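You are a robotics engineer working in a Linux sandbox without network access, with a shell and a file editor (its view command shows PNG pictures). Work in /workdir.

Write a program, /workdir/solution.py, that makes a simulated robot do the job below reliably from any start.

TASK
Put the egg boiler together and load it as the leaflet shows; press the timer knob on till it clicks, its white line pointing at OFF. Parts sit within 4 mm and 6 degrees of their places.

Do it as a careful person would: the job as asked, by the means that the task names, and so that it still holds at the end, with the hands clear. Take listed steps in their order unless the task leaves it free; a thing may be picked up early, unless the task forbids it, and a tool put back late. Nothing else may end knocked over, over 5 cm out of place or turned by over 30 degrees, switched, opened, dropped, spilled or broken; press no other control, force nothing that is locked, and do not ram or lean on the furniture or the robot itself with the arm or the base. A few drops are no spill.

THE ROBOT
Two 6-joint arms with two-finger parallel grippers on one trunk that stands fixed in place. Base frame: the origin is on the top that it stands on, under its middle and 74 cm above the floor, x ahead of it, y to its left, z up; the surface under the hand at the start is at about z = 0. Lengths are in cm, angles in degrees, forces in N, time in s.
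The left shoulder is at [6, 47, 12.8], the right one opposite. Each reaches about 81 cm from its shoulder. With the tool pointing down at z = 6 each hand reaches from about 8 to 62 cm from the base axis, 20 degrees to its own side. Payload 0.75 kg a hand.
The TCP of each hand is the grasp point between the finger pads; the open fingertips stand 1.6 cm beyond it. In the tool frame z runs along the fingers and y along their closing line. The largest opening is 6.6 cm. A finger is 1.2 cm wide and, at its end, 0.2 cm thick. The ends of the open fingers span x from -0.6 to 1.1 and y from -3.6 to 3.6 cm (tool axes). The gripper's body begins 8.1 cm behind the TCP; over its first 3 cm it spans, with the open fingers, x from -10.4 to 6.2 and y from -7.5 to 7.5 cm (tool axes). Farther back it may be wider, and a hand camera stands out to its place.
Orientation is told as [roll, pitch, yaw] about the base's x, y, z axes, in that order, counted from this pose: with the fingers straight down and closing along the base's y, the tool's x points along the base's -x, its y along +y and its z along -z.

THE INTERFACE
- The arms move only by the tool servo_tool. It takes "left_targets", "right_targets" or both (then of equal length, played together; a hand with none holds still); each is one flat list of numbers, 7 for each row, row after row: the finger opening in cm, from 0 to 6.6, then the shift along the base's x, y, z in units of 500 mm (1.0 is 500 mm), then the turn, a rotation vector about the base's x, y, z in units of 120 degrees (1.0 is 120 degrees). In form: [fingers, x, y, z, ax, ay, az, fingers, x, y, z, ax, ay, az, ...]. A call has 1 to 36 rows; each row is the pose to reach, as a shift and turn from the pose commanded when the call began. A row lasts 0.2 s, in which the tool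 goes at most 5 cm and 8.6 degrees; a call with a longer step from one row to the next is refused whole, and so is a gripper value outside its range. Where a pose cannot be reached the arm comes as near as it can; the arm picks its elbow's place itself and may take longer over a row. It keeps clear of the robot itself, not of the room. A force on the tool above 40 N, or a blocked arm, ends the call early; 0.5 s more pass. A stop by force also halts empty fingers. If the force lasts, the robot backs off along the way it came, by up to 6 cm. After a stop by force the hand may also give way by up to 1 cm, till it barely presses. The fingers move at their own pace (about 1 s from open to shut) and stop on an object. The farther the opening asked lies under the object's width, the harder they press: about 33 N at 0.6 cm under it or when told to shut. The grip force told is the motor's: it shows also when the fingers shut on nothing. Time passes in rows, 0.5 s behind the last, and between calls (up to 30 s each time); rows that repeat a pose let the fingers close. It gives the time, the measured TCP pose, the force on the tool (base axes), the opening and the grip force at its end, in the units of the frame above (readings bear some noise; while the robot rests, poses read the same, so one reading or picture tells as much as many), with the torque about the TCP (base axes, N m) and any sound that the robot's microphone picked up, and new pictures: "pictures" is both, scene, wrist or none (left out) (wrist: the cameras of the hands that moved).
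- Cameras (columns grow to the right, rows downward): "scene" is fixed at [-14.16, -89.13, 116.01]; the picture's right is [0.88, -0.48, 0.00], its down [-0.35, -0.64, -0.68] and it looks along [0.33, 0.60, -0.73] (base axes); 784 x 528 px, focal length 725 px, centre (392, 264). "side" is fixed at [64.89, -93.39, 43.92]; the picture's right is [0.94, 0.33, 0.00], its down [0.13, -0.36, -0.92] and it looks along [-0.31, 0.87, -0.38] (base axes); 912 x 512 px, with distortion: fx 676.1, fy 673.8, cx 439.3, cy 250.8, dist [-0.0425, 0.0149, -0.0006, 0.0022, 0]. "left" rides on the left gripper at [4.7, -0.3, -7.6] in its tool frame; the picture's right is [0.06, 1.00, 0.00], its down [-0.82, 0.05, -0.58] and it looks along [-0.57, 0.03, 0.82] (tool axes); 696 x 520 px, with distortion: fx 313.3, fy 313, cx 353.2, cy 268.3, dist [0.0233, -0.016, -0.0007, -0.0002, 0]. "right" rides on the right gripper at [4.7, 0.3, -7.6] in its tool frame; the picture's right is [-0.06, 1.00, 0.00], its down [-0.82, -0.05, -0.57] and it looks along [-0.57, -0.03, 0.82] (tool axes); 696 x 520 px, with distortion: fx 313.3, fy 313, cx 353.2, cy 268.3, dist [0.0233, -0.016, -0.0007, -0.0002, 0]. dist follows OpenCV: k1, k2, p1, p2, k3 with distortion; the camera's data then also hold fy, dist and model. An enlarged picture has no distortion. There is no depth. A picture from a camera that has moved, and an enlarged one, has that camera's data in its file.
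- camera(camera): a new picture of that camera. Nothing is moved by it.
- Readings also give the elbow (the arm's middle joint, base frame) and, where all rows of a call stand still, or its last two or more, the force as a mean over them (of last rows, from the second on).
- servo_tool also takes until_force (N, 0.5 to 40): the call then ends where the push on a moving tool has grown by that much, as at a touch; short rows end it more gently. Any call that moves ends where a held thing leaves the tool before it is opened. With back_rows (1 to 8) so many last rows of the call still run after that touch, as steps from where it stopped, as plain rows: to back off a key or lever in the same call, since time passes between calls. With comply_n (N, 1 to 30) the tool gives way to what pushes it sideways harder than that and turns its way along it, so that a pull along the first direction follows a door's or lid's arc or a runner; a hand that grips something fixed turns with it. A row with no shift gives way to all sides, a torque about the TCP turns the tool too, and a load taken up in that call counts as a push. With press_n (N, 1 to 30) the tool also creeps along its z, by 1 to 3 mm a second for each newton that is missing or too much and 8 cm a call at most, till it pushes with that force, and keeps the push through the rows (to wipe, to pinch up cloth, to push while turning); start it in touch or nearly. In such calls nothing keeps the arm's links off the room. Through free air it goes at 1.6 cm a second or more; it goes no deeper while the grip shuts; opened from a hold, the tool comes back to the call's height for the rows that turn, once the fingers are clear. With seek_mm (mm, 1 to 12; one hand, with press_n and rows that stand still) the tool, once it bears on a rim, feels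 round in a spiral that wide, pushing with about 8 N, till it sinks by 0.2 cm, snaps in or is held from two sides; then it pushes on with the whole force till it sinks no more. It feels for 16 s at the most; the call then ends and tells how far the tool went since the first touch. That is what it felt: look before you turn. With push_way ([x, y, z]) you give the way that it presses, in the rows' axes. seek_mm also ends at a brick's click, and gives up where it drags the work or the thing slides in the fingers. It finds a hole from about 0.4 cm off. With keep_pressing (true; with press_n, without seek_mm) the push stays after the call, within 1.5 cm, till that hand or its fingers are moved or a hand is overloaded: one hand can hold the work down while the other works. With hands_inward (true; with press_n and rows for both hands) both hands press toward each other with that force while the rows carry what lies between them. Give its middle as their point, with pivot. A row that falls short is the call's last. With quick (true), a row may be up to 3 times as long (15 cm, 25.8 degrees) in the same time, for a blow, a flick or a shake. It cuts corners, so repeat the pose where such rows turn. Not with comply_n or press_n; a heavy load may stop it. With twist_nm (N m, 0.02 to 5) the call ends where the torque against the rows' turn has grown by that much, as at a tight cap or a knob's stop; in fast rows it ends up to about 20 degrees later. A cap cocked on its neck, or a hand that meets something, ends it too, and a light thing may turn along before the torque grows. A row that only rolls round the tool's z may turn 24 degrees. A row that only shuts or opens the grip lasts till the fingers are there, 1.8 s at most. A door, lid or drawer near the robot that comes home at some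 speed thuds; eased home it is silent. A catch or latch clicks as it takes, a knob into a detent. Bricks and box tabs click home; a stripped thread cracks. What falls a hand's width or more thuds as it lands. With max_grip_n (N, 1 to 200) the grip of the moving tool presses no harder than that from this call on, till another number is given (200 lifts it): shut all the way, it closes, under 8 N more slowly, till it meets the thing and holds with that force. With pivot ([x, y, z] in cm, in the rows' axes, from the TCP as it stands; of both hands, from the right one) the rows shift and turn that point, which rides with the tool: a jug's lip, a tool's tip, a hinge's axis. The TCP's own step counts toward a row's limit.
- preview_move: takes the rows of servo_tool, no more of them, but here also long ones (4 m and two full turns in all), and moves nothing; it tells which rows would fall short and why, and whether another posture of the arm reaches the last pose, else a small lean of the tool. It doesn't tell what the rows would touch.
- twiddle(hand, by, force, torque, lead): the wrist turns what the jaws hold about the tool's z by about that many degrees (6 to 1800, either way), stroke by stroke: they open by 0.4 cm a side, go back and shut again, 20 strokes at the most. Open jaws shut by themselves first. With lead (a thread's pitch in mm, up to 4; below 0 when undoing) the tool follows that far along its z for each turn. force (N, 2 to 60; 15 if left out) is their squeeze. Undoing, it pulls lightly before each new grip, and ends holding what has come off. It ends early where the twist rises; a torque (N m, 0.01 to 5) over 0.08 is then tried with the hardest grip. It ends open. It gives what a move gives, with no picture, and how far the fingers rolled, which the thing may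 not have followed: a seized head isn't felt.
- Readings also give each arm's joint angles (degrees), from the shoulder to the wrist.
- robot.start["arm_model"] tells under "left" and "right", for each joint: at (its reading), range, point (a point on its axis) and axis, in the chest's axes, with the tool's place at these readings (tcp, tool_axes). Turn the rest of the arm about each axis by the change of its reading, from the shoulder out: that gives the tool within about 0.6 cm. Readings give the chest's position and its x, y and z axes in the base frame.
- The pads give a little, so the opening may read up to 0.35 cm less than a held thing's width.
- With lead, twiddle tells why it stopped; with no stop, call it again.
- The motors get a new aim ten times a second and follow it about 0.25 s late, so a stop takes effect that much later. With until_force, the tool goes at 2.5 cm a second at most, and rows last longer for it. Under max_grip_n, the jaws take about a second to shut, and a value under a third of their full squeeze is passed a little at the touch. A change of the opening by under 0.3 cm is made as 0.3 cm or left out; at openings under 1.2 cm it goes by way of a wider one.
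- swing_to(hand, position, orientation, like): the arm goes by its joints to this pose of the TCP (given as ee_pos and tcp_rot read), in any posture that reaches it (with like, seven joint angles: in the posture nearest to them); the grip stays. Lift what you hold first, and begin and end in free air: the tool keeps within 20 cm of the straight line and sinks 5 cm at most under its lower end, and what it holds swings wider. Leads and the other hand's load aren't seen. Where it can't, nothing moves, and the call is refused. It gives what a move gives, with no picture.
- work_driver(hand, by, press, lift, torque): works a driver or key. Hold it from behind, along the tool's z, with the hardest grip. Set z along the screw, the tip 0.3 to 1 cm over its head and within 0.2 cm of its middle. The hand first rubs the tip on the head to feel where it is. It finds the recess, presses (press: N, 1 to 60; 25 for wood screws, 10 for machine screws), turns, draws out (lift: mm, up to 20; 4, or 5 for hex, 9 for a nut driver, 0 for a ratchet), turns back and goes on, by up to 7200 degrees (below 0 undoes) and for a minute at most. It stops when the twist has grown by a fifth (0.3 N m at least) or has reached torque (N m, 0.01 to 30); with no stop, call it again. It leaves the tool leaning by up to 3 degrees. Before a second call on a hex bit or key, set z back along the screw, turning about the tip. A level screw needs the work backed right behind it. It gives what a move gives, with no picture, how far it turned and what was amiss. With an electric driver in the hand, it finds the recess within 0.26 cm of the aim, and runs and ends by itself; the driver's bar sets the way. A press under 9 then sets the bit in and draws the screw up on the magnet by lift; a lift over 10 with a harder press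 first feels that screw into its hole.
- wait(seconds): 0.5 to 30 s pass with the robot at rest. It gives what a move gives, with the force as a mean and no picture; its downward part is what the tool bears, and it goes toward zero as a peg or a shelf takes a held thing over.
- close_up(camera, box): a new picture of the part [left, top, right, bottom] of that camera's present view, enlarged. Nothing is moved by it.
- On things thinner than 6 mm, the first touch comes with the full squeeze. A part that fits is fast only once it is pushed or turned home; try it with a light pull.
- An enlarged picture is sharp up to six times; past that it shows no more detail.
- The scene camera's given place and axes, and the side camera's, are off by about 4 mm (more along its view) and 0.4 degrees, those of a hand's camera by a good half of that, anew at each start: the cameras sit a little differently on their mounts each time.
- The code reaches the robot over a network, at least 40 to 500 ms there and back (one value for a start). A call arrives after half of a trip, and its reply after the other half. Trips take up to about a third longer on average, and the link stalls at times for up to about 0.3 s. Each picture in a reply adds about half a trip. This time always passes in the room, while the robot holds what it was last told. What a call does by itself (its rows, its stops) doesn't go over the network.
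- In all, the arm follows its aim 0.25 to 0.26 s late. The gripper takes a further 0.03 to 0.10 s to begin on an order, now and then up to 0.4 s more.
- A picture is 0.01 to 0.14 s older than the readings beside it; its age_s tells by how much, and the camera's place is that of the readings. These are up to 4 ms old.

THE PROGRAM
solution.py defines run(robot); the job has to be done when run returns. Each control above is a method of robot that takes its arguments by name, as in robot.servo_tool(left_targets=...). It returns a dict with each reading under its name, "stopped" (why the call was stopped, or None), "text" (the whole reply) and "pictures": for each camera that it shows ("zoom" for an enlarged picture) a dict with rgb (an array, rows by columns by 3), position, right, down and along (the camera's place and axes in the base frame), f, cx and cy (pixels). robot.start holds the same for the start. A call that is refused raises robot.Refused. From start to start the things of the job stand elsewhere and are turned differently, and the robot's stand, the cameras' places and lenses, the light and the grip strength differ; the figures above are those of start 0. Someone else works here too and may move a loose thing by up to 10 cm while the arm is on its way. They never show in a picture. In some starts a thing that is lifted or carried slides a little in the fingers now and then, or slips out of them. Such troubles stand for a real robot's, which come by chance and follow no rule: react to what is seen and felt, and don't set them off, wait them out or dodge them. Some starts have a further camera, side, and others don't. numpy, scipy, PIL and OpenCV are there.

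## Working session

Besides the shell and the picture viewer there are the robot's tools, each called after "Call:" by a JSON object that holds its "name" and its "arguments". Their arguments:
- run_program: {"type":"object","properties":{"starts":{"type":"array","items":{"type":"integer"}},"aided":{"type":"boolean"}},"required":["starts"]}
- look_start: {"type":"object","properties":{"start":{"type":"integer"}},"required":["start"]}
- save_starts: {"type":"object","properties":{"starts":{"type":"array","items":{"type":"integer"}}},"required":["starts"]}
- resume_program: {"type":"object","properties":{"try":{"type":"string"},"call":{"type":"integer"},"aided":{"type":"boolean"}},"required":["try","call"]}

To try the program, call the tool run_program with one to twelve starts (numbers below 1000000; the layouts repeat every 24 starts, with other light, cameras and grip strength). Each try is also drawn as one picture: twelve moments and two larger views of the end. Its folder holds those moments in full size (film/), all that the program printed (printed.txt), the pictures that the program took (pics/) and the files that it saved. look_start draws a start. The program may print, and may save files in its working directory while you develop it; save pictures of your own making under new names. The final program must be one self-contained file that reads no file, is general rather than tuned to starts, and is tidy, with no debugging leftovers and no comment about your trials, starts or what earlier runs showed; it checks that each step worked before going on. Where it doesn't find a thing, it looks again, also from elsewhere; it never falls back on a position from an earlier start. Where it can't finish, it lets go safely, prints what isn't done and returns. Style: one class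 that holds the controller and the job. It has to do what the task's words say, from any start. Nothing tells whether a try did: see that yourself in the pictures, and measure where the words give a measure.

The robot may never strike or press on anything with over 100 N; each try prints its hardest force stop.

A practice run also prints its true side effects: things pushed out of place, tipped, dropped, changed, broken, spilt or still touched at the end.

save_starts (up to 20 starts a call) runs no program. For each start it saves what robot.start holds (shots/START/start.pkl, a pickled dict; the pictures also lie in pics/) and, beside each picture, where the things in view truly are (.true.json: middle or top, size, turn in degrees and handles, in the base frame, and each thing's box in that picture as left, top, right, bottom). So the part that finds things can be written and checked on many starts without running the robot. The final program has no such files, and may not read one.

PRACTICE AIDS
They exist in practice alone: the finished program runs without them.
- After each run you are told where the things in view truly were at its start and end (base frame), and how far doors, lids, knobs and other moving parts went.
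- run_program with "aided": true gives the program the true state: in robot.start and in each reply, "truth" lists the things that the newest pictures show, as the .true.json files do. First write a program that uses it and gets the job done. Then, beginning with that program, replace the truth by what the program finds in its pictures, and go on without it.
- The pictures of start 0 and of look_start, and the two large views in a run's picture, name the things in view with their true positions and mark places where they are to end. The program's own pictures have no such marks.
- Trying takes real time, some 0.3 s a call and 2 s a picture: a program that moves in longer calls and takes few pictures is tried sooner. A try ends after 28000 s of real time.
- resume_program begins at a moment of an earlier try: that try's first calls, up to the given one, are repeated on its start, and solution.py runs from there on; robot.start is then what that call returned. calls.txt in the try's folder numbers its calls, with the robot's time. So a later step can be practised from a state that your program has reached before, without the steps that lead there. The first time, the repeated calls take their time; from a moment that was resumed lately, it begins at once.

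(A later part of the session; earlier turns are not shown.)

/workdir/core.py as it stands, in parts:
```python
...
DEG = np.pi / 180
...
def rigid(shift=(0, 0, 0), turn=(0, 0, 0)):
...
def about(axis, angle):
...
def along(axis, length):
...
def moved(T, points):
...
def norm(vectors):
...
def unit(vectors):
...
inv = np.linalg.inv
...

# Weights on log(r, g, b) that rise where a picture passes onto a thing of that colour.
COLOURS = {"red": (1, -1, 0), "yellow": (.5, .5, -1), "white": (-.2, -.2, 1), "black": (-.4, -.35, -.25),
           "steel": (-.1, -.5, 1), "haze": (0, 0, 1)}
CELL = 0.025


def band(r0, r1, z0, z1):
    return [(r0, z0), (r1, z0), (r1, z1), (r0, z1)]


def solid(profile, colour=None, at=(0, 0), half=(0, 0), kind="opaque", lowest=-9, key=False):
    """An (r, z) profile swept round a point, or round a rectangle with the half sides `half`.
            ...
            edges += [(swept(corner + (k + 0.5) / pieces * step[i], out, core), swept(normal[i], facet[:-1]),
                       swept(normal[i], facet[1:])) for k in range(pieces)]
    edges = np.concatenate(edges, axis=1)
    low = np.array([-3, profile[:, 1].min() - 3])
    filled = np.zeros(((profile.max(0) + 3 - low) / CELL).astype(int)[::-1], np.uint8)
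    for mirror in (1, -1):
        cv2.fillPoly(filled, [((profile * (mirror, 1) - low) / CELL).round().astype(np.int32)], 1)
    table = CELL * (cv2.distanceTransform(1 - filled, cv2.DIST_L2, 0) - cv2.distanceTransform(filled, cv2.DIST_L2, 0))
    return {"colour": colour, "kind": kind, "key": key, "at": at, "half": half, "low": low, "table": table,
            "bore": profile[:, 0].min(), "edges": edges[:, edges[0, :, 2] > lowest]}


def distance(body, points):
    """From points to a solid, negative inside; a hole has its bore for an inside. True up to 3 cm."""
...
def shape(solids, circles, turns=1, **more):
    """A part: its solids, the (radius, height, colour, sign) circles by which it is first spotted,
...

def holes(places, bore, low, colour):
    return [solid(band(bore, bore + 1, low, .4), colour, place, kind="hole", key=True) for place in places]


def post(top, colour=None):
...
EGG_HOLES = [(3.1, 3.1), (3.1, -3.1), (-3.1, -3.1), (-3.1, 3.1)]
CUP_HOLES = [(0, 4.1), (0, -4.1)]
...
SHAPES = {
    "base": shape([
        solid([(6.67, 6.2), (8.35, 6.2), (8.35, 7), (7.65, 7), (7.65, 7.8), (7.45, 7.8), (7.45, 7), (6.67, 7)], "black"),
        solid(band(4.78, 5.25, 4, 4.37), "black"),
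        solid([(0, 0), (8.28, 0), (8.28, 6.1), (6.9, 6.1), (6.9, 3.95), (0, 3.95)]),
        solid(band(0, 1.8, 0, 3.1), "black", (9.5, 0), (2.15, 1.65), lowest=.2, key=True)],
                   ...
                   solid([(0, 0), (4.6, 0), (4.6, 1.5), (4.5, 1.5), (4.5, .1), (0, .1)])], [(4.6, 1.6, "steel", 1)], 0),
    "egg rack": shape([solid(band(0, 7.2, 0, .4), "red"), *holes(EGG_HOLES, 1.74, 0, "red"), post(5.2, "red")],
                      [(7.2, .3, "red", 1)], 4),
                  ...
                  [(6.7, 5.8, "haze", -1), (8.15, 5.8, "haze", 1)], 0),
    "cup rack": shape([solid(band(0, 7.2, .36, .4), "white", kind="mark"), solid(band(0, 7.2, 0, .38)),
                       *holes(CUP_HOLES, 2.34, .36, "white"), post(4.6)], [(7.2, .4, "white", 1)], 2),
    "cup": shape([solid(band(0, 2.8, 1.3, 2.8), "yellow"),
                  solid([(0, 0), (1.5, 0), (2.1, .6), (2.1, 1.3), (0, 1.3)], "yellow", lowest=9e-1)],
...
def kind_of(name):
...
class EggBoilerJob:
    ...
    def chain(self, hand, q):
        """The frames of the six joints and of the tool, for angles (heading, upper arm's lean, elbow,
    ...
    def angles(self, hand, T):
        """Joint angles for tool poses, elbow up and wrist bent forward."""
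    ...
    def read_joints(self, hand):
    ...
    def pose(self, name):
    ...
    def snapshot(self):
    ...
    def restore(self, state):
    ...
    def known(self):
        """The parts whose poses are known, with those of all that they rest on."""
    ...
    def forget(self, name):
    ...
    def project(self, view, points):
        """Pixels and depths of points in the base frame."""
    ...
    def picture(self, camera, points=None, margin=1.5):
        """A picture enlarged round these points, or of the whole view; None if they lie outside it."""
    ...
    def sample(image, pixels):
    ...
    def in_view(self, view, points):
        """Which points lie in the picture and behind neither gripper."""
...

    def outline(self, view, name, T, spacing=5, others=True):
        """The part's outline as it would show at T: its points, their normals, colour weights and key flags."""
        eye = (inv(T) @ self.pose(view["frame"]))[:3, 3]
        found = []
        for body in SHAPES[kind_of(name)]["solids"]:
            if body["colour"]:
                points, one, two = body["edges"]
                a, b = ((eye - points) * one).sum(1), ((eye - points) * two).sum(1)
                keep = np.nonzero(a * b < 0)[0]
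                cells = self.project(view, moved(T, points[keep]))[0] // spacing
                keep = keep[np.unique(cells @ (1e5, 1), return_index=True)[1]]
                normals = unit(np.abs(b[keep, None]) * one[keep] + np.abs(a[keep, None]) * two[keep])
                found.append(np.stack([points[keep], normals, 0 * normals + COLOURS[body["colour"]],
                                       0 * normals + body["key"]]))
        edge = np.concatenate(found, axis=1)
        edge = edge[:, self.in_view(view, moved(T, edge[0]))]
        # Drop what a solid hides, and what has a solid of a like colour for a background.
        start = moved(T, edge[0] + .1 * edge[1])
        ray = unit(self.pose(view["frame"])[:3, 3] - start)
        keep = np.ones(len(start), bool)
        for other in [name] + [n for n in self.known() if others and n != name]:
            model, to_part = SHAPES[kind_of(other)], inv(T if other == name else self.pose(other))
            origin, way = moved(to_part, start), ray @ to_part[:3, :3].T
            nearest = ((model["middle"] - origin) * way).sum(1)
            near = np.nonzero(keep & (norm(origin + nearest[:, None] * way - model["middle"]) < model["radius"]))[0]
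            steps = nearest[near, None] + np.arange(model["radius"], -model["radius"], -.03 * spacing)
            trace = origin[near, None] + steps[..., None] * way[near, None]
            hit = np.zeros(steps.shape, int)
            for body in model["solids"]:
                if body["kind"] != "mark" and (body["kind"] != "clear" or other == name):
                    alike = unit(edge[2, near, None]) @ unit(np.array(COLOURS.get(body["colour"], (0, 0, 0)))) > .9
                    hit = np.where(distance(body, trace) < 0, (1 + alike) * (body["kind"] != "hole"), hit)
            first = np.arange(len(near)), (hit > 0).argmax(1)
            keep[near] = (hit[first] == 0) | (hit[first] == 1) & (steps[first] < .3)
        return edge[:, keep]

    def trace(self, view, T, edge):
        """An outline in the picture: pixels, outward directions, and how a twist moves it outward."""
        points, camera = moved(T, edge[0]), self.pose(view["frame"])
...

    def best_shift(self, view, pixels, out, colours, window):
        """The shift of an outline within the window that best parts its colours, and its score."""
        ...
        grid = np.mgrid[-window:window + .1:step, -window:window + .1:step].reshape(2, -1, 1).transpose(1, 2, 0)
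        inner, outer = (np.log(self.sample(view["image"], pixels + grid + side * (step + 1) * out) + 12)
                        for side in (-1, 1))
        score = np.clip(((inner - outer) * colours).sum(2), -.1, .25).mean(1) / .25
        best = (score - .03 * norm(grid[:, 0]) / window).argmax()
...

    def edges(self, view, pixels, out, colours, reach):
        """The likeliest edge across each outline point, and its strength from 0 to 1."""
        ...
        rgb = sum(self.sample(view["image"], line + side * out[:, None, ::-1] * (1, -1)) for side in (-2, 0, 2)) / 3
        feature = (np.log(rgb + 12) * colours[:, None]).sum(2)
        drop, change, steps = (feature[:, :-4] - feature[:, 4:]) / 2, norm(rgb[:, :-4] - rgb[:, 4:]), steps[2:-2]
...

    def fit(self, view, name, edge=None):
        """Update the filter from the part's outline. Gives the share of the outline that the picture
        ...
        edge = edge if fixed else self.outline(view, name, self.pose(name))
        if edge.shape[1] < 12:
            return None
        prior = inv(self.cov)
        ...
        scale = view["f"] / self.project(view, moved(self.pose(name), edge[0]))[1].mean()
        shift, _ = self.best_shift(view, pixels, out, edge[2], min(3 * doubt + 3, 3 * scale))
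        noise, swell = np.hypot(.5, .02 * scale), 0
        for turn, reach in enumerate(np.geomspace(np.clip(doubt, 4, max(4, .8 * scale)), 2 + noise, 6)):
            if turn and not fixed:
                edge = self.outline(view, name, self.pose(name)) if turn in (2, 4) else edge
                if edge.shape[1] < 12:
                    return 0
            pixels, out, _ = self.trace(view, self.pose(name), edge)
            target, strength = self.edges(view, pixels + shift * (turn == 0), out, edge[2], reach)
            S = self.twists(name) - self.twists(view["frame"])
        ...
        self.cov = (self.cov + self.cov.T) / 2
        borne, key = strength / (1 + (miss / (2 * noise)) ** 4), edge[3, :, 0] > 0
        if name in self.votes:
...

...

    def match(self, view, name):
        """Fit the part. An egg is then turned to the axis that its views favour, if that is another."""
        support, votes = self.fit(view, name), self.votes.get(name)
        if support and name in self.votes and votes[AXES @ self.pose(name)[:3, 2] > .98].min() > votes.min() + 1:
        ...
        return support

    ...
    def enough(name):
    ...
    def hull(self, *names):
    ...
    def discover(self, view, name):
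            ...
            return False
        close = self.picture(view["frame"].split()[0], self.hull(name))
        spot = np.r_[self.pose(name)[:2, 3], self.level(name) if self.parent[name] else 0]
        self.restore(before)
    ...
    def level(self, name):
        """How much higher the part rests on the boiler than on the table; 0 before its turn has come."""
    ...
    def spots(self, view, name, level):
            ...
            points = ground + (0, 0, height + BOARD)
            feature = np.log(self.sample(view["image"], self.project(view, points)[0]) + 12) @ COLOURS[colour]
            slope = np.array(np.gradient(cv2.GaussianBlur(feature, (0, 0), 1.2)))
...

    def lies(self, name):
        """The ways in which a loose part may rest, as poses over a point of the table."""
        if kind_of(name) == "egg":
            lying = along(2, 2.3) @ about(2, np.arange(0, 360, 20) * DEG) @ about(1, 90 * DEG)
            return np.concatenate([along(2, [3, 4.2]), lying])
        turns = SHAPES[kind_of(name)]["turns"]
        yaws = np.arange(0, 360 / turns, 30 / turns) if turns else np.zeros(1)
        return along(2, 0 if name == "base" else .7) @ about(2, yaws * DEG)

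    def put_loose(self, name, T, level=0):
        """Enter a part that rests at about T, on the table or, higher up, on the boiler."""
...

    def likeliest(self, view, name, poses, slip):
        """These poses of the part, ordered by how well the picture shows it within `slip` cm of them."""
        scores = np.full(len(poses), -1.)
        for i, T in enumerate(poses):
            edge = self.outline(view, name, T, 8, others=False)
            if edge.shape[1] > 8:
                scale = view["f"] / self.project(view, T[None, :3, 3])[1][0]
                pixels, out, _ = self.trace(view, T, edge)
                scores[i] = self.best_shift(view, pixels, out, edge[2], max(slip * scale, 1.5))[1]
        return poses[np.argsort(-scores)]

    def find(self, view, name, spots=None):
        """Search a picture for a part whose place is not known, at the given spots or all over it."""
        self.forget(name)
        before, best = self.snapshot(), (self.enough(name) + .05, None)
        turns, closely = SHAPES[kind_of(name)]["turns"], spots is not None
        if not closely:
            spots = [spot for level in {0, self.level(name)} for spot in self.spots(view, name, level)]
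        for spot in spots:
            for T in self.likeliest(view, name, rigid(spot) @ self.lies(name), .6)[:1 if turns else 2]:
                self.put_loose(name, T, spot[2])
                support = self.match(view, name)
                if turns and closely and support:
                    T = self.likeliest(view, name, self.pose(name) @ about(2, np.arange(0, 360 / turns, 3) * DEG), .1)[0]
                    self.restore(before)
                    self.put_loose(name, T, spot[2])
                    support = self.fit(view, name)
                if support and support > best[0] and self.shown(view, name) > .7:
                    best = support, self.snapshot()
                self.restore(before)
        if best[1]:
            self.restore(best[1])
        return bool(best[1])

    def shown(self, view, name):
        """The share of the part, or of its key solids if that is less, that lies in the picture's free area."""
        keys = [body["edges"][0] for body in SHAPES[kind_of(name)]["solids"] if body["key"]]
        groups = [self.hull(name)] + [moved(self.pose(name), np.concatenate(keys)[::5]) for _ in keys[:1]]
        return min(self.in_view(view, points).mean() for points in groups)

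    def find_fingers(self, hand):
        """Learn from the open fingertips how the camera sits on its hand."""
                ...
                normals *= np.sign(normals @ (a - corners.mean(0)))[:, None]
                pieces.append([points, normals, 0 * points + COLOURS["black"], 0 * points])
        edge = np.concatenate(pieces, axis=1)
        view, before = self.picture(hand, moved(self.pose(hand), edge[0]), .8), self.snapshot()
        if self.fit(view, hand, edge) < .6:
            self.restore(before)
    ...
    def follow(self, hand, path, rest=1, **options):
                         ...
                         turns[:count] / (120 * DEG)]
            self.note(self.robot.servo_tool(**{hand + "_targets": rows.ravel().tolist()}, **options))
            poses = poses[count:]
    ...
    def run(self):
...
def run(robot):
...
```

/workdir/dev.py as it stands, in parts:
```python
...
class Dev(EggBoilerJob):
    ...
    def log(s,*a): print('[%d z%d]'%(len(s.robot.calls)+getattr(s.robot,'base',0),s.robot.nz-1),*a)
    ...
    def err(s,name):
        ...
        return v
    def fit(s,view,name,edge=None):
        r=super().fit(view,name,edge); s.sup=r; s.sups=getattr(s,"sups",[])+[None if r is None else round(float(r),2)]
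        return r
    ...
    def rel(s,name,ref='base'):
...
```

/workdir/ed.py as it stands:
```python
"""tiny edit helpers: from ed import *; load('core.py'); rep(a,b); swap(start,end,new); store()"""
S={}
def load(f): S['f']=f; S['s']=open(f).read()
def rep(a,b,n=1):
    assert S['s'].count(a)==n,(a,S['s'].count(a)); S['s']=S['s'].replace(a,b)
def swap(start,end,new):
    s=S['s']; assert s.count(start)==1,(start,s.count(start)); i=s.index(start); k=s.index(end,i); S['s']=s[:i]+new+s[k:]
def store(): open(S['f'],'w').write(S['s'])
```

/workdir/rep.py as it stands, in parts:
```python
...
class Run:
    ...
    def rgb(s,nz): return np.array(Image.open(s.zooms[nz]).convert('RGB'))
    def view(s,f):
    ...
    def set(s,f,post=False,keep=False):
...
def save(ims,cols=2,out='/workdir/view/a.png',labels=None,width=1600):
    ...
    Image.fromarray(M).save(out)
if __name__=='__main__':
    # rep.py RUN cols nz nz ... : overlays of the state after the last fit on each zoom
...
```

View /workdir/view/a.png

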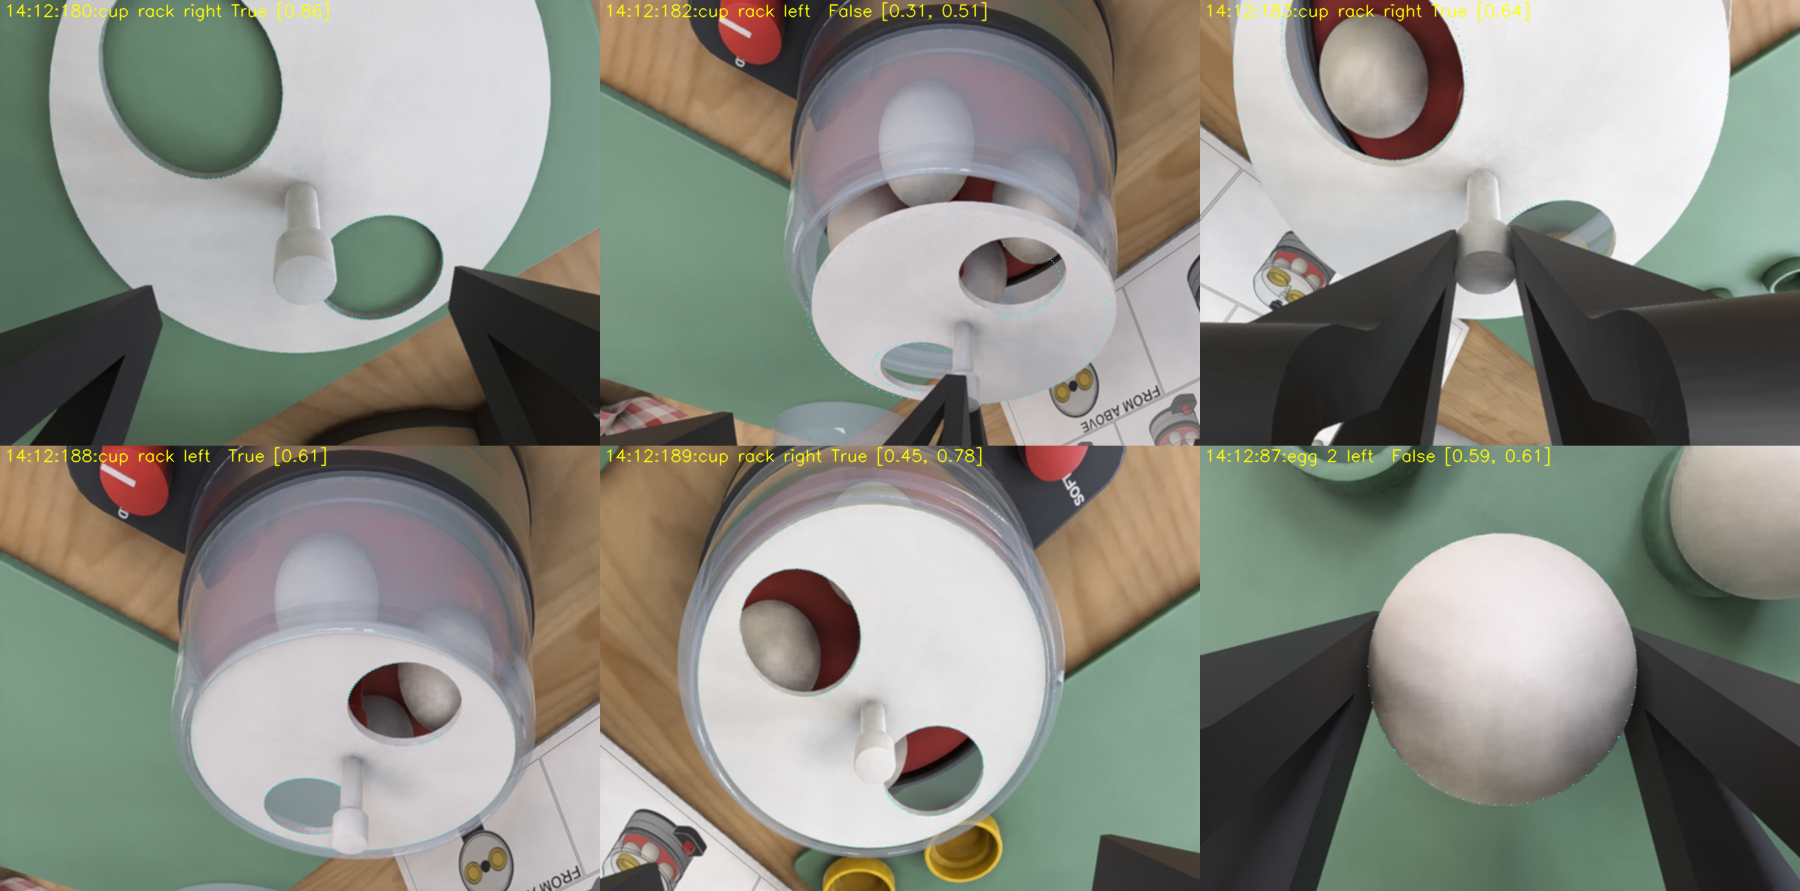

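```bash
cd /workdir; export OMP_NUM_THREADS=1; cat resid.py | head -30; python3 - <<'E'
from rep import *
R=Run('runs/014_start12')
ims=[]
for nz,box in ((182,(230,220,620,480)),(180,(90,30,480,290)),(188,(120,200,510,460)),(179,None)):
    im=R.rgb(nz); im=im if box is None else im[box[1]:box[3],box[0]:box[2]]
    ims.append(cv2.resize(im,(900,600),interpolation=cv2.INTER_CUBIC))
save(ims,2,width=1500)
E
grep -h "cup rack True" runs/01[1-4]*/printed.txt | grep track | sed 's/.*err//' | head -14 | tr '\n' ';'; echo; grep -h "egg rack True" runs/01[1-4]*/printed.txt | grep track | sed 's/.*err//' | head -14 | tr '\n' ';'
```

```text
# resid.py kind runs.. : refit every successful zoomed/near fit of this kind and print the mean signed residual (cm, + = real edge lies outside) per model circle
from rep import *
import glob,collections
kind=sys.argv[1]; acc=collections.defaultdict(list); sups=[]; ims=[]
for r in sys.argv[2:]:
  for d in sorted(glob.glob('runs/%03d_*'%int(r))):
    R=Run(d)
    for f in R.fits:
        if kind_of(f['name'])!=kind: continue
        j=R.set(f,post=True); n=f['name']
        if len(f['pre']['snap'])<5: continue
        if f['op']=='find' and not f['res']:
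            if not f['args']: continue
            j=R.set(f); j.enough=lambda n:-1; EggBoilerJob.find(j,R.view(f),n,*f['args']); del j.enough
        if n not in j.local: continue
        v=R.view(f); T=j.pose(n); scale=v['f']/norm(T[:3,3]-j.pose(v['frame'])[:3,3])
        if scale<15: continue
        for _ in range(2): j.put(n,j.pose(n),j.parent[n],(1.5*DEG*(kind!='base')+1e-3,)*2+(.02,),(.3,.3,.3*(kind!='base')+.01)); s=j.fit(v,n)
        if not s: continue
        sups.append(round(float(s),2)); T=j.pose(n)
        e=j.outline(v,n,T,4); px,out,_=j.trace(v,T,e); tg,st=j.edges(v,px,out,e[2],max(4,.15*scale)); m=((tg-px)*out).sum(1)/scale
        ims.append(draw(j,v,R.rgb(v['nz']),[n]))
        for p,mm,ss,key,nn in zip(e[0],m,st,e[3,:,0],e[1]):
            acc[(('key',int(norm(p[:2])>4.2)) if key else round(float(norm(p[:2])),1),round(float(p[2]),1) if abs(nn[2])>.02 else 'side')].append((mm,ss))
print(sups)
for k,v in sorted(acc.items(),key=str):
    v=np.array(v); g=v[v[:,1]>.4,0]
    if len(v)>30: print(k,len(v),'strong %.2f'%(len(g)/len(v)),'quartiles',np.percentile(g,[25,50,75]).round(3).tolist() if len(g) else '')
save(ims[:6],3,width=1800)
 [ 0.09 -0.85  0.6 ] tilt 0.3/0 yaw -1.9; [-0.19 -0.67  0.26] tilt 0.2/0 yaw -2.3; [-0.28 -0.66  0.21] tilt 0.3/0 yaw -2.7; [-0.32 -0.58  0.18] tilt 0.4/0 yaw -2.8; [-0.21 -0.35  0.55] tilt 0.3/0 yaw -2.3; [-0.02 -0.36  0.56] tilt 0.5/0 yaw -2.0; [ 0.11 -0.33  0.34] tilt 0.9/0 yaw -2.2; [ 0.09 -0.32  0.26] tilt 1.1/0 yaw -2.5; [ 0.51  0.04 -0.01] tilt 0.3/0 yaw 1.2; [0.53 0.05 0.07] tilt 0.1/0 yaw 1.1; [0.44 0.04 0.15] tilt 0.0/0 yaw 0.9; [-0.17 -0.12  0.73] tilt 0.5/0 yaw 1.6; [ 0.   -0.25  0.46] tilt 0.3/0 yaw 1.4; [-0.11 -0.22  0.42] tilt 0.3/0 yaw 1.2;
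 [-0.03 -0.32  0.33] tilt 0.1/0 yaw -0.8; [ 0.05 -0.11  0.3 ] tilt 0.1/0 yaw -0.2; [ 0.24 -0.03  0.15] tilt 0.7/0 yaw 0.4; [0.71 0.34 0.14] tilt 0.7/0 yaw 1.2; [0.34 0.24 0.05] tilt 0.5/0 yaw 0.2; [0.11 0.37 0.33] tilt 0.1/0 yaw -0.1; [0.1  0.43 0.3 ] tilt 0.2/0 yaw -0.0; [-0.    0.37  0.18] tilt 0.7/0 yaw 0.2; [0.32 0.63 0.18] tilt 0.6/0 yaw 0.7; [0.54 0.8  0.06] tilt 0.5/0 yaw 1.1; [ 0.19  0.44 -0.01] tilt 0.4/0 yaw 0.0; [-0.34 -0.68  0.36] tilt 0.4/0 yaw -2.7; [-0.07 -0.35  0.31] tilt 0.3/0 yaw -0.8; [ 0.42 -0.22  0.05] tilt 0.6/0 yaw 0.2;
```

View /workdir/view/a.png

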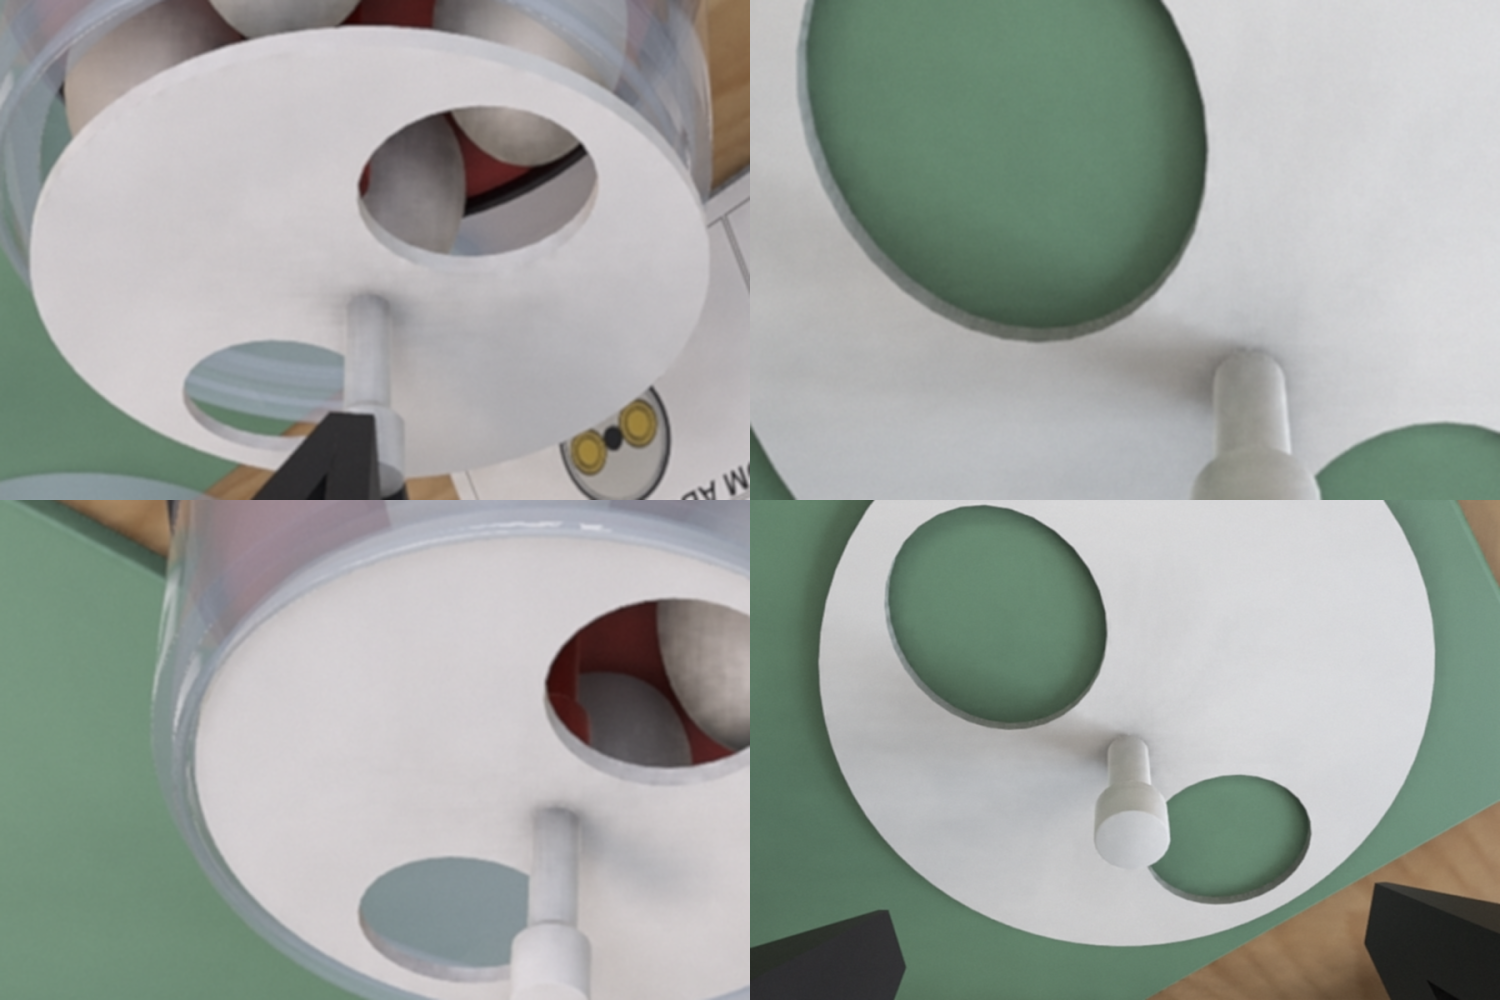

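```bash
cd /workdir; export OMP_NUM_THREADS=1; python3 - <<'E'
from ed import *
load('core.py')
swap('# Weights on log(r, g, b) that rise','CELL = 0.025','''# Weights on the log of (red, green, blue, the least of them, the most) that rise where a picture
# passes onto a thing of that colour.
COLOURS = {"red": (1, -1, 0, 0, 0), "yellow": (.5, .5, -1, 0, 0), "white": (0, 0, 0, 1, -.55),
           "black": (-.4, -.35, -.25, 0, 0), "steel": (-.1, -.5, 1, 0, 0), "haze": (0, 0, 1, 0, 0)}
WEIGHTS = np.array(list(COLOURS.values()))
''')
rep('''def band(r0''','''def channels(rgb):
    return np.log(np.dstack([rgb, rgb.min(-1), rgb.max(-1)]) + 12)


def band(r0''')
swap('    def outline(self','    def trace(','''    def outline(self, view, name, T, spacing=5, others=True):
        """The part's outline as it would show at T: its points, their normals and (key flag, colour, 0)."""
        eye = (inv(T) @ self.pose(view["frame"]))[:3, 3]
        found = []
        for body in SHAPES[kind_of(name)]["solids"]:
            if body["colour"] >= 0:
                points, one, two = body["edges"]
                a, b = ((eye - points) * one).sum(1), ((eye - points) * two).sum(1)
                keep = np.nonzero(a * b < 0)[0]
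                cells = self.project(view, moved(T, points[keep]))[0] // spacing
                keep = keep[np.unique(cells @ (1e5, 1), return_index=True)[1]]
                normals = unit(np.abs(b[keep, None]) * one[keep] + np.abs(a[keep, None]) * two[keep])
                found.append(np.stack([points[keep], normals, 0 * normals + (body["key"], body["colour"], 0)]))
        edge = np.concatenate(found, axis=1)
        edge = edge[:, self.in_view(view, moved(T, edge[0]))]
        # Drop what a solid hides, a clear one from close by, and what has its own colour for a background.
        start = moved(T, edge[0] + .1 * edge[1])
        ray = unit(self.pose(view["frame"])[:3, 3] - start)
        keep = np.ones(len(start), bool)
        for other in [name] + [n for n in self.known() if others and n != name]:
            model, to_part = SHAPES[kind_of(other)], inv(T if other == name else self.pose(other))
            origin, way = moved(to_part, start), ray @ to_part[:3, :3].T
            nearest = ((model["middle"] - origin) * way).sum(1)
            near = np.nonzero(keep & (norm(origin + nearest[:, None] * way - model["middle"]) < model["radius"]))[0]
            steps = nearest[near, None] + np.arange(model["radius"], -model["radius"], -.03 * spacing)
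            trace = origin[near, None] + steps[..., None] * way[near, None]
            hit = np.zeros(steps.shape, int)
            for body in model["solids"]:
                if body["kind"] != "mark":
                    inside = distance(body, trace) < 0
                    if body["kind"] == "clear" and other != name:
                        inside &= (steps > 0) & (steps < 1.5)
                    hit = np.where(inside, (1 + (edge[2, near, 1:2] == body["colour"])) * (body["kind"] != "hole"), hit)
            first = np.arange(len(near)), (hit > 0).argmax(1)
            keep[near] = (hit[first] == 0) | (hit[first] == 1) & (steps[first] < .3)
        return edge[:, keep]

''')
rep('''    return {"colour": colour, "kind"''','''    colour = list(COLOURS).index(colour) if colour else -1
    return {"colour": colour, "kind"''')
rep('''    def best_shift(self, view, pixels, out, colours, window):''','''    def best_shift(self, view, pixels, out, edge, window):''')
rep('''        inner, outer = (np.log(self.sample(view["image"], pixels + grid + side * (step + 1) * out) + 12)
                        for side in (-1, 1))
        score = np.clip(((inner - outer) * colours).sum(2), -.1, .25).mean(1) / .25''','''        inner, outer = (channels(self.sample(view["image"], pixels + grid + side * (step + 1) * out)) for side in (-1, 1))
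        score = np.clip(((inner - outer) * WEIGHTS[edge[2, :, 1].astype(int)]).sum(2), -.1, .25).mean(1) / .25''')
rep('def edges(self, view, pixels, out, colours, reach):','def edges(self, view, pixels, out, edge, reach):')
rep('feature = (np.log(rgb + 12) * colours[:, None]).sum(2)','feature = (channels(rgb) * WEIGHTS[edge[2, :, 1:2].astype(int)]).sum(2)')
rep('self.best_shift(view, pixels, out, edge[2], min(','self.best_shift(view, pixels, out, edge, min(')
rep('out, edge[2], reach)','out, edge, reach)')
rep('edge[3, :, 0] > 0','edge[2, :, 0] > 0')
rep('''np.log(self.sample(view["image"], self.project(view, points)[0]) + 12) @ COLOURS[colour]''','''channels(self.sample(view["image"], self.project(view, points)[0])) @ COLOURS[colour]''')
rep('''pieces.append([points, normals, 0 * points + COLOURS["black"], 0 * points])''','''pieces.append([points, normals, 0 * points + (0, list(COLOURS).index("black"), 0)])''')
swap('''    "cup rack": shape([''','''    "cup": shape''','''    "cup rack": shape([solid(band(0, 7.2, 0, .4), "white"), *holes(CUP_HOLES, 2.34, "white"), post(4.6)],
                      [(7.2, .3, "white", 1)], 2),
''')
rep('*holes(EGG_HOLES, 1.74, 0, "red")','*holes(EGG_HOLES, 1.74, "red")')
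rep('''def holes(places, bore, low, colour):
    return [solid(band(bore, bore + 1, low, .4)''','''def holes(places, bore, colour):
    return [solid(band(bore, bore + 1, 0, .4)''')
swap('    def lies(self, name):','    def put_loose','''    def lies(self, name):
        """The ways in which a loose part may rest, as poses over a point of the table."""
        if kind_of(name) == "egg":
            lying = along(2, 2.3) @ about(2, np.arange(0, 360, 20) * DEG) @ about(1, 90 * DEG)
            return np.concatenate([along(2, [3, 4.2]), lying])
        return along(2, [0 if name == "base" else .7])

''')
swap('    def likeliest(self','    def shown(','''    def likeliest(self, view, name, poses, slip):
        """These poses of the part, ordered by how well the picture shows it, or else its key solids,
        within `slip` cm of them."""
        scores, keyed = np.zeros(len(poses)), SHAPES[kind_of(name)]["turns"]
        for i, T in enumerate(poses):
            edge = self.outline(view, name, T, 8, others=False)
            edge = edge[:, edge[2, :, 0] > 0] if keyed else edge
            if edge.shape[1] > 2:
                scale = view["f"] / self.project(view, T[None, :3, 3])[1][0]
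                pixels, out, _ = self.trace(view, T, edge)
                scores[i] = self.best_shift(view, pixels, out, edge, max(slip * scale, 1.5))[1]
                scores[i] = (scores[i] - .3) * len(pixels) if keyed else scores[i]
        return poses[np.argsort(-scores)]

    def find(self, view, name, spots=None):
        """Search a picture for a part whose place is not known. All over the picture its round body is
        sought; at given spots its turn is found too."""
        self.forget(name)
        before, best = self.snapshot(), (self.enough(name) + .05, None)
        turns, closely = SHAPES[kind_of(name)]["turns"], spots is not None
        if not closely:
            spots = [spot for level in {0, self.level(name)} for spot in self.spots(view, name, level)]
        for spot in spots:
            for T in self.likeliest(view, name, rigid(spot) @ self.lies(name), .6)[:2]:
                self.put_loose(name, T, spot[2])
                support = self.match(view, name, keys=False)
                if turns and closely and support:
                    T = self.likeliest(view, name, self.pose(name) @ about(2, np.arange(0, 360 / turns, 3) * DEG), .1)[0]
                    self.restore(before)
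                    self.put_loose(name, T, spot[2])
                    support = self.fit(view, name)
                if support and support > best[0] and self.shown(view, name, closely) > .7:
                    best = support, self.snapshot()
                self.restore(before)
        if best[1]:
            self.restore(best[1])
        return bool(best[1])

''')
swap('    def shown(self','    def find_fingers','''    def shown(self, view, name, keys=True):
        """The share of the part's solids, of the key ones or of the others, that lies in the picture's free area."""
        groups = [[body["edges"][0, ::5] for body in SHAPES[kind_of(name)]["solids"] if body["key"] == key]
                  for key in {False, keys}]
        return min(self.in_view(view, moved(self.pose(name), np.concatenate(group))).mean() for group in groups if group)

''')
swap('''    def fit(self, view, name, edge=None):''','''        if edge.shape[1] < 12:
            return None''','''    def fit(self, view, name, keys=True, fixed=None):
        """Update the filter from the part's outline, with or without its key solids, or from a fixed one.
        Gives the share of it that the picture bears out, or None if too little of it is in view."""
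        def outline():
            whole = self.outline(view, name, self.pose(name)) if fixed is None else fixed
            return whole[:, whole[2, :, 0] <= keys]

        edge, change = outline(), np.zeros(len(self.cov))
''')
rep('''            if turn and not fixed:
                edge = self.outline(view, name, self.pose(name)) if turn in (2, 4) else edge
''','''            if turn in (2, 4):
                edge = outline()
''')
rep('self.fit(view, hand, edge) < .6','self.fit(view, hand, fixed=edge) < .6')
rep('''    def match(self, view, name):''','''    def match(self, view, name, keys=True):''')
rep('support, votes = self.fit(view, name), self.votes.get(name)','support, votes = self.fit(view, name, keys), self.votes.get(name)')
rep('''        close = self.picture(view["frame"].split()[0], self.hull(name))
''','''        turned = self.pose(name) @ about(2, np.arange(0, 360, 45) * DEG)
        close = self.picture(view["frame"].split()[0], moved(turned, SHAPES[kind_of(name)]["hull"]).reshape(-1, 3))
''')
store()
load('dev.py')
rep('''    def fit(s,view,name,edge=None):
        r=super().fit(view,name,edge)''','''    def fit(s,view,name,*a,**k):
        r=super().fit(view,name,*a,**k)''')
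store()
E
sed -i 's/j.edges(v,px,out,e\[2\],/j.edges(v,px,out,e,/; s/e\[3,:,0\]/e[2,:,0]/' resid.py
cat > replay.py <<'E'
# replay.py op kind run[:start].. : redo recorded track/find ops with the present code; old -> new support and error
from rep import *
import re,io,contextlib
op,kind=sys.argv[1:3]; V='-v' in sys.argv; rows=[]
for r in [a for a in sys.argv[3:] if a!='-v']:
  p=r.split(':')
  for d in sorted(glob.glob('runs/%03d_start%s'%(int(p[0]),p[1] if len(p)>1 else '*'))):
    R=Run(d); out=[]
    for f in R.fits:
        n=f['name']
        if kind_of(n)!=kind or f['op']!=op or len(f['pre']['snap'])<5: continue
        if len(p)>2 and not int(p[2])<=f['view']['nz']<=int(p[3]): continue
        j=R.set(f); j.sups=[]; j.begun=f['pre'].get('begun',set()); v=R.view(f); a=f.get('args',())
        if a: a=([np.r_[s,0][:3] for s in a[0]],)
        res=getattr(EggBoilerJob,op)(j,v,n,*a)
        old=[x for x in f['sups'] if x is not None] or [0]; new=[x for x in j.sups if x is not None] or [0]
        pick=max if op=='find' else (lambda s:s[-1] )
        out.append('%s%d%s>%s%d%s'%('' if f['res'] else '!',100*pick(old),'c' if a else '','' if res else '!',100*pick(new),'' if res else '@%d'%v['nz']))
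        if V: print(v['nz'],v['frame'][:5],out[-1],j.sups,j.err(n),j.rel(n) if n in j.local and j.parent[n] and 'base' in j.local else '')
    print(d[5:],' '.join(out),flush=True)
E
python3 replay.py find base 14:0 14:17 14:14:0:30 & python3 replay.py track "cup rack" 14:12:0:196 -v | cut -c1-170; wait
```

```text
27 right 88>83 [0.83] err [ 0.6  -0.14  0.4 ] tilt 0.1/0 yaw 0.7 
28 right 86>84 [0.84] err [ 0.35 -0.19  0.33] tilt 0.3/0 yaw 0.5 
29 right 87>86 [0.86] err [ 0.33 -0.16  0.24] tilt 0.6/0 yaw 0.5 
179 right 86>79 [0.79] err [ 0.29 -0.13  0.18] tilt 0.2/0 yaw 0.5 
180 right 86>77 [0.77] err [ 0.29 -0.12  0.18] tilt 0.2/0 yaw 0.5 
181 right 68>87 [0.87] err [ 0.31 -0.13  0.19] tilt 0.2/0 yaw 0.5 cup rack in base [10.9  19.86  3.67] turn [ -0.23   0.04 176.29]
182 left  !51>71 [0.42, 0.71] err [0.25 0.22 0.21] tilt 1.5/1 yaw 0.2 cup rack in base [-0.36 -0.84 15.45] turn [   0.73    1.92 -177.94]
183 right 64>76 [0.76] err [ 0.52 -0.24  0.28] tilt 1.0/1 yaw -0.7 cup rack in base [-0.61 -0.39 15.52] turn [   0.85    1.03 -178.85]
184 left  !60>70 [0.36, 0.7] err [0.25 0.19 0.17] tilt 1.5/2 yaw 0.0 cup rack in base [ 0.02 -0.57 13.91] turn [  -0.77   -2.38 -177.15]
185 right 69>86 [0.18, 0.86] err [ 0.31 -0.01  0.06] tilt 1.6/2 yaw -0.0 cup rack in base [-0.02 -0.26 13.8 ] turn [  -1.05   -2.48 -177.2 ]
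186 left  !60>67 [0.29, 0.67] err [0.16 0.16 0.19] tilt 3.3/4 yaw -0.1 cup rack in base [-0.19 -0.27 13.74] turn [  -5.24    0.11 -177.21]
187 right 68>81 [0.18, 0.81] err [ 0.2  -0.15  0.  ] tilt 3.5/4 yaw -0.0 cup rack in base [-0.21  0.04 13.54] turn [  -5.47   -0.01 -177.13]
188 left  61>72 [0.72] err [0.26 0.21 0.12] tilt 0.2/0 yaw 0.3 cup rack in base [ 0.06 -0.22 13.16] turn [   0.05    0.12 -178.84]
189 right 78>56 [0.56] err [0.31 0.08 0.03] tilt 0.5/0 yaw 0.2 cup rack in base [-0.01 -0.09 13.07] turn [  -0.46    0.48 -178.94]
190 left  67>79 [0.79] err [0.28 0.04 0.22] tilt 0.1/0 yaw 0.5 cup rack in base [ 0.04 -0.06 13.27] turn [   0.1    -0.17 -178.69]
191 left  64>75 [0.75] err [0.27 0.04 0.2 ] tilt 0.1/0 yaw 0.4 cup rack in base [ 0.05 -0.07 13.25] turn [   0.1    -0.18 -178.73]
192 left  72>83 [0.83] err [0.22 0.05 0.18] tilt 0.6/1 yaw 0.5 cup rack in base [ 0.01 -0.18 15.82] turn [   0.57   -0.89 -178.66]
193 left  71>79 [0.79] err [0.34 0.11 0.19] tilt 0.5/1 yaw 0.6 cup rack in base [-0.2   0.07 15.63] turn [ -0.38   0.89 179.47]
194 right !51>66 [0.36, 0.66] err [ 0.18 -0.22  0.13] tilt 1.5/1 yaw -0.2 cup rack in base [-0.03  0.35 15.57] turn [  0.22   2.47 178.61]
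195 left  73>87 [0.18, 0.87] err [0.31 0.15 0.01] tilt 2.1/2 yaw 0.4 cup rack in base [-0.22  0.22 13.75] turn [  2.04  -2.44 177.14]
196 right !60>!60@196 [0.3, 0.6] err [ 0.32  0.25 -0.05] tilt 2.8/2 yaw 1.8 cup rack in base [-0.23  0.16 13.69] turn [  1.41  -4.04 178.59]
014_start12 88>83 86>84 87>86 86>79 86>77 68>87 !51>71 64>76 !60>70 69>86 !60>67 68>81 61>72 78>56 67>79 64>75 72>83 71>79 !51>66 73>87 !60>!60@196
014_start0 89>89 !28c>89 !31>91 !12>!12@13 !15>!21@19 !25>!24@22 !20>!14@24 !27>83 !22>!28@27 !23>!19@28 !20>!19@29 !25>!21@30 !22>!23@31 !11>!11@35 !18>!16@39 !18>!18@41 !22>!23@42 !27>!28@43 !14>!16@44 !13>!14@45 !15>!14@46
014_start17 !42>90 !19>!16@6 !24>!25@12 !17>!15@17 !32>!27@21 !21>!21@23 !17>!17@24 !22>!21@26 !21>!18@27 !34>!34@28 !21>!16@29 !27>!27@30 !10>!9@34 !31>!32@39 !17>!16@41 !23>!21@42 !42>!26@43 !19>!20@44 !0>!0@45 !19>!17@46
014_start14 !27>!42@1 90>88 63c>85
```

```bash
cd /workdir; export OMP_NUM_THREADS=1; cat > fr.py <<'E'
from rep import *
import matplotlib; matplotlib.use('Agg'); import matplotlib.pyplot as plt
def data(d,hand):
    R=Run(d); j=R.job; j.reading=R.d['start']; q=j.read_joints(hand); C=j.chain(hand,q)[-1]; rows=[]; a0=q
    for k,kw,r in R.calls:
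        if k!='servo_tool' or hand+'_targets' not in kw: continue
        if 'press_n' in kw or r['stopped']: break
        a=np.array(kw[hand+'_targets']).reshape(-1,7); P=rigid(turn=a[:,4:]*120*DEG)@C; P[:,:3,3]=C[:3,3]+a[:,1:4]*50; C=P[-1]
        A=j.angles(hand,P); j.reading=r; q1=j.read_joints(hand); fr=j.chain(hand,q1)
        F=np.array(r[hand+'_force']); M=np.array(r[hand+'_moment']); p=fr[-1][:3,3]
        tau=np.array([T[:3,ax]@(M+np.cross((p-T[:3,3])/100,F)) for T,ax in zip(fr,(2,1,1,2,1,2))])
        rows.append((A[-1]-q1,q1-q,A[-1]-a0,tau,q1,np.full(6,len(a)))); q=q1; a0=A[-1]
    return np.array(rows)
if __name__=='__main__':
    D=data('runs/014_start12','left'); print(D.shape)
    f,ax=plt.subplots(3,6,figsize=(18,9))
    for i in range(6):
        lag=D[:,0,i]/DEG; dq=D[:,1,i]/DEG
        ax[0,i].scatter(np.arcsinh(dq*5),lag,s=6,c=np.arange(len(D))); ax[1,i].scatter(D[:,3,i],lag,s=6,c=np.arange(len(D)))
        ax[2,i].scatter(np.arcsinh(dq*5),D[:,3,i],s=6,c=np.arange(len(D)))
    plt.tight_layout(); plt.savefig('view/a.png',dpi=90)
E
python3 fr.py
```

```text
Traceback (most recent call last):
  File "/workdir/fr.py", line 2, in <module>
    import matplotlib; matplotlib.use('Agg'); import matplotlib.pyplot as plt
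    ^^^^^^^^^^^^^^^^^
ModuleNotFoundError: No module named 'matplotlib'
```

View /workdir/view/a.png

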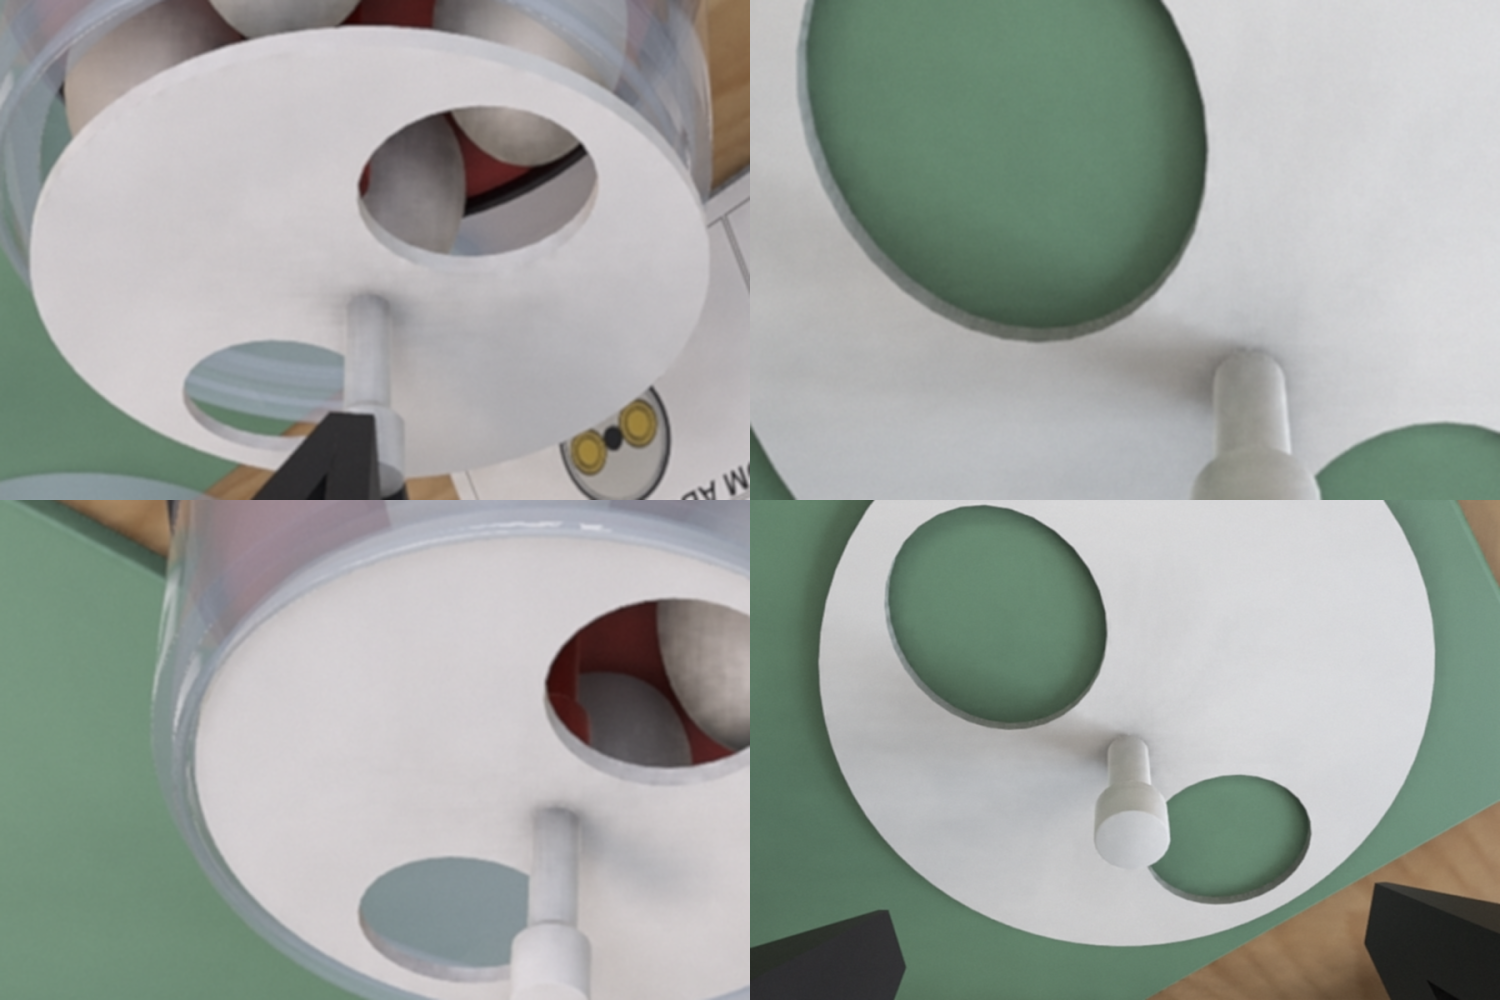

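```bash
cd /workdir; export OMP_NUM_THREADS=1; python3 - <<'E'
from ed import *
load('fr.py')
rep("import matplotlib; matplotlib.use('Agg'); import matplotlib.pyplot as plt\n",'''def sc(x,y,lab='',S=300):
    im=np.full((S,S,3),255,np.uint8); (x0,x1),(y0,y1)=np.percentile(x,[.5,99.5]),np.percentile(y,[1,99])
    for i,(a,b) in enumerate(zip(x,y)): cv2.circle(im,(int(10+(a-x0)/(x1-x0+1e-9)*(S-20)),int(S-10-(b-y0)/(y1-y0+1e-9)*(S-40))),2,(int(255*i/len(x)),0,255-int(255*i/len(x))),-1)
    cv2.putText(im,'%s x%.1f..%.1f y%.2f..%.2f'%(lab,x0,x1,y0,y1),(2,12),0,.42,(0,0,0),1,cv2.LINE_AA); im[0]=im[:,0]=0; return im
''')
swap("    f,ax=plt","plt.tight_layout","")
rep("plt.tight_layout(); plt.savefig('view/a.png',dpi=90)","""    ims=[sc(np.arcsinh(D[:,1,i]/DEG*5),D[:,0,i]/DEG,'dq/lag') for i in range(6)]+[sc(D[:,3,i],D[:,0,i]/DEG,'tau/lag') for i in range(6)]+[sc(np.arcsinh(D[:,1,i]/DEG*5),D[:,3,i],'dq/tau') for i in range(6)]
    save(ims,6,width=1800)""")
store()
E
python3 fr.py
```

```text
(405, 6, 6)
```

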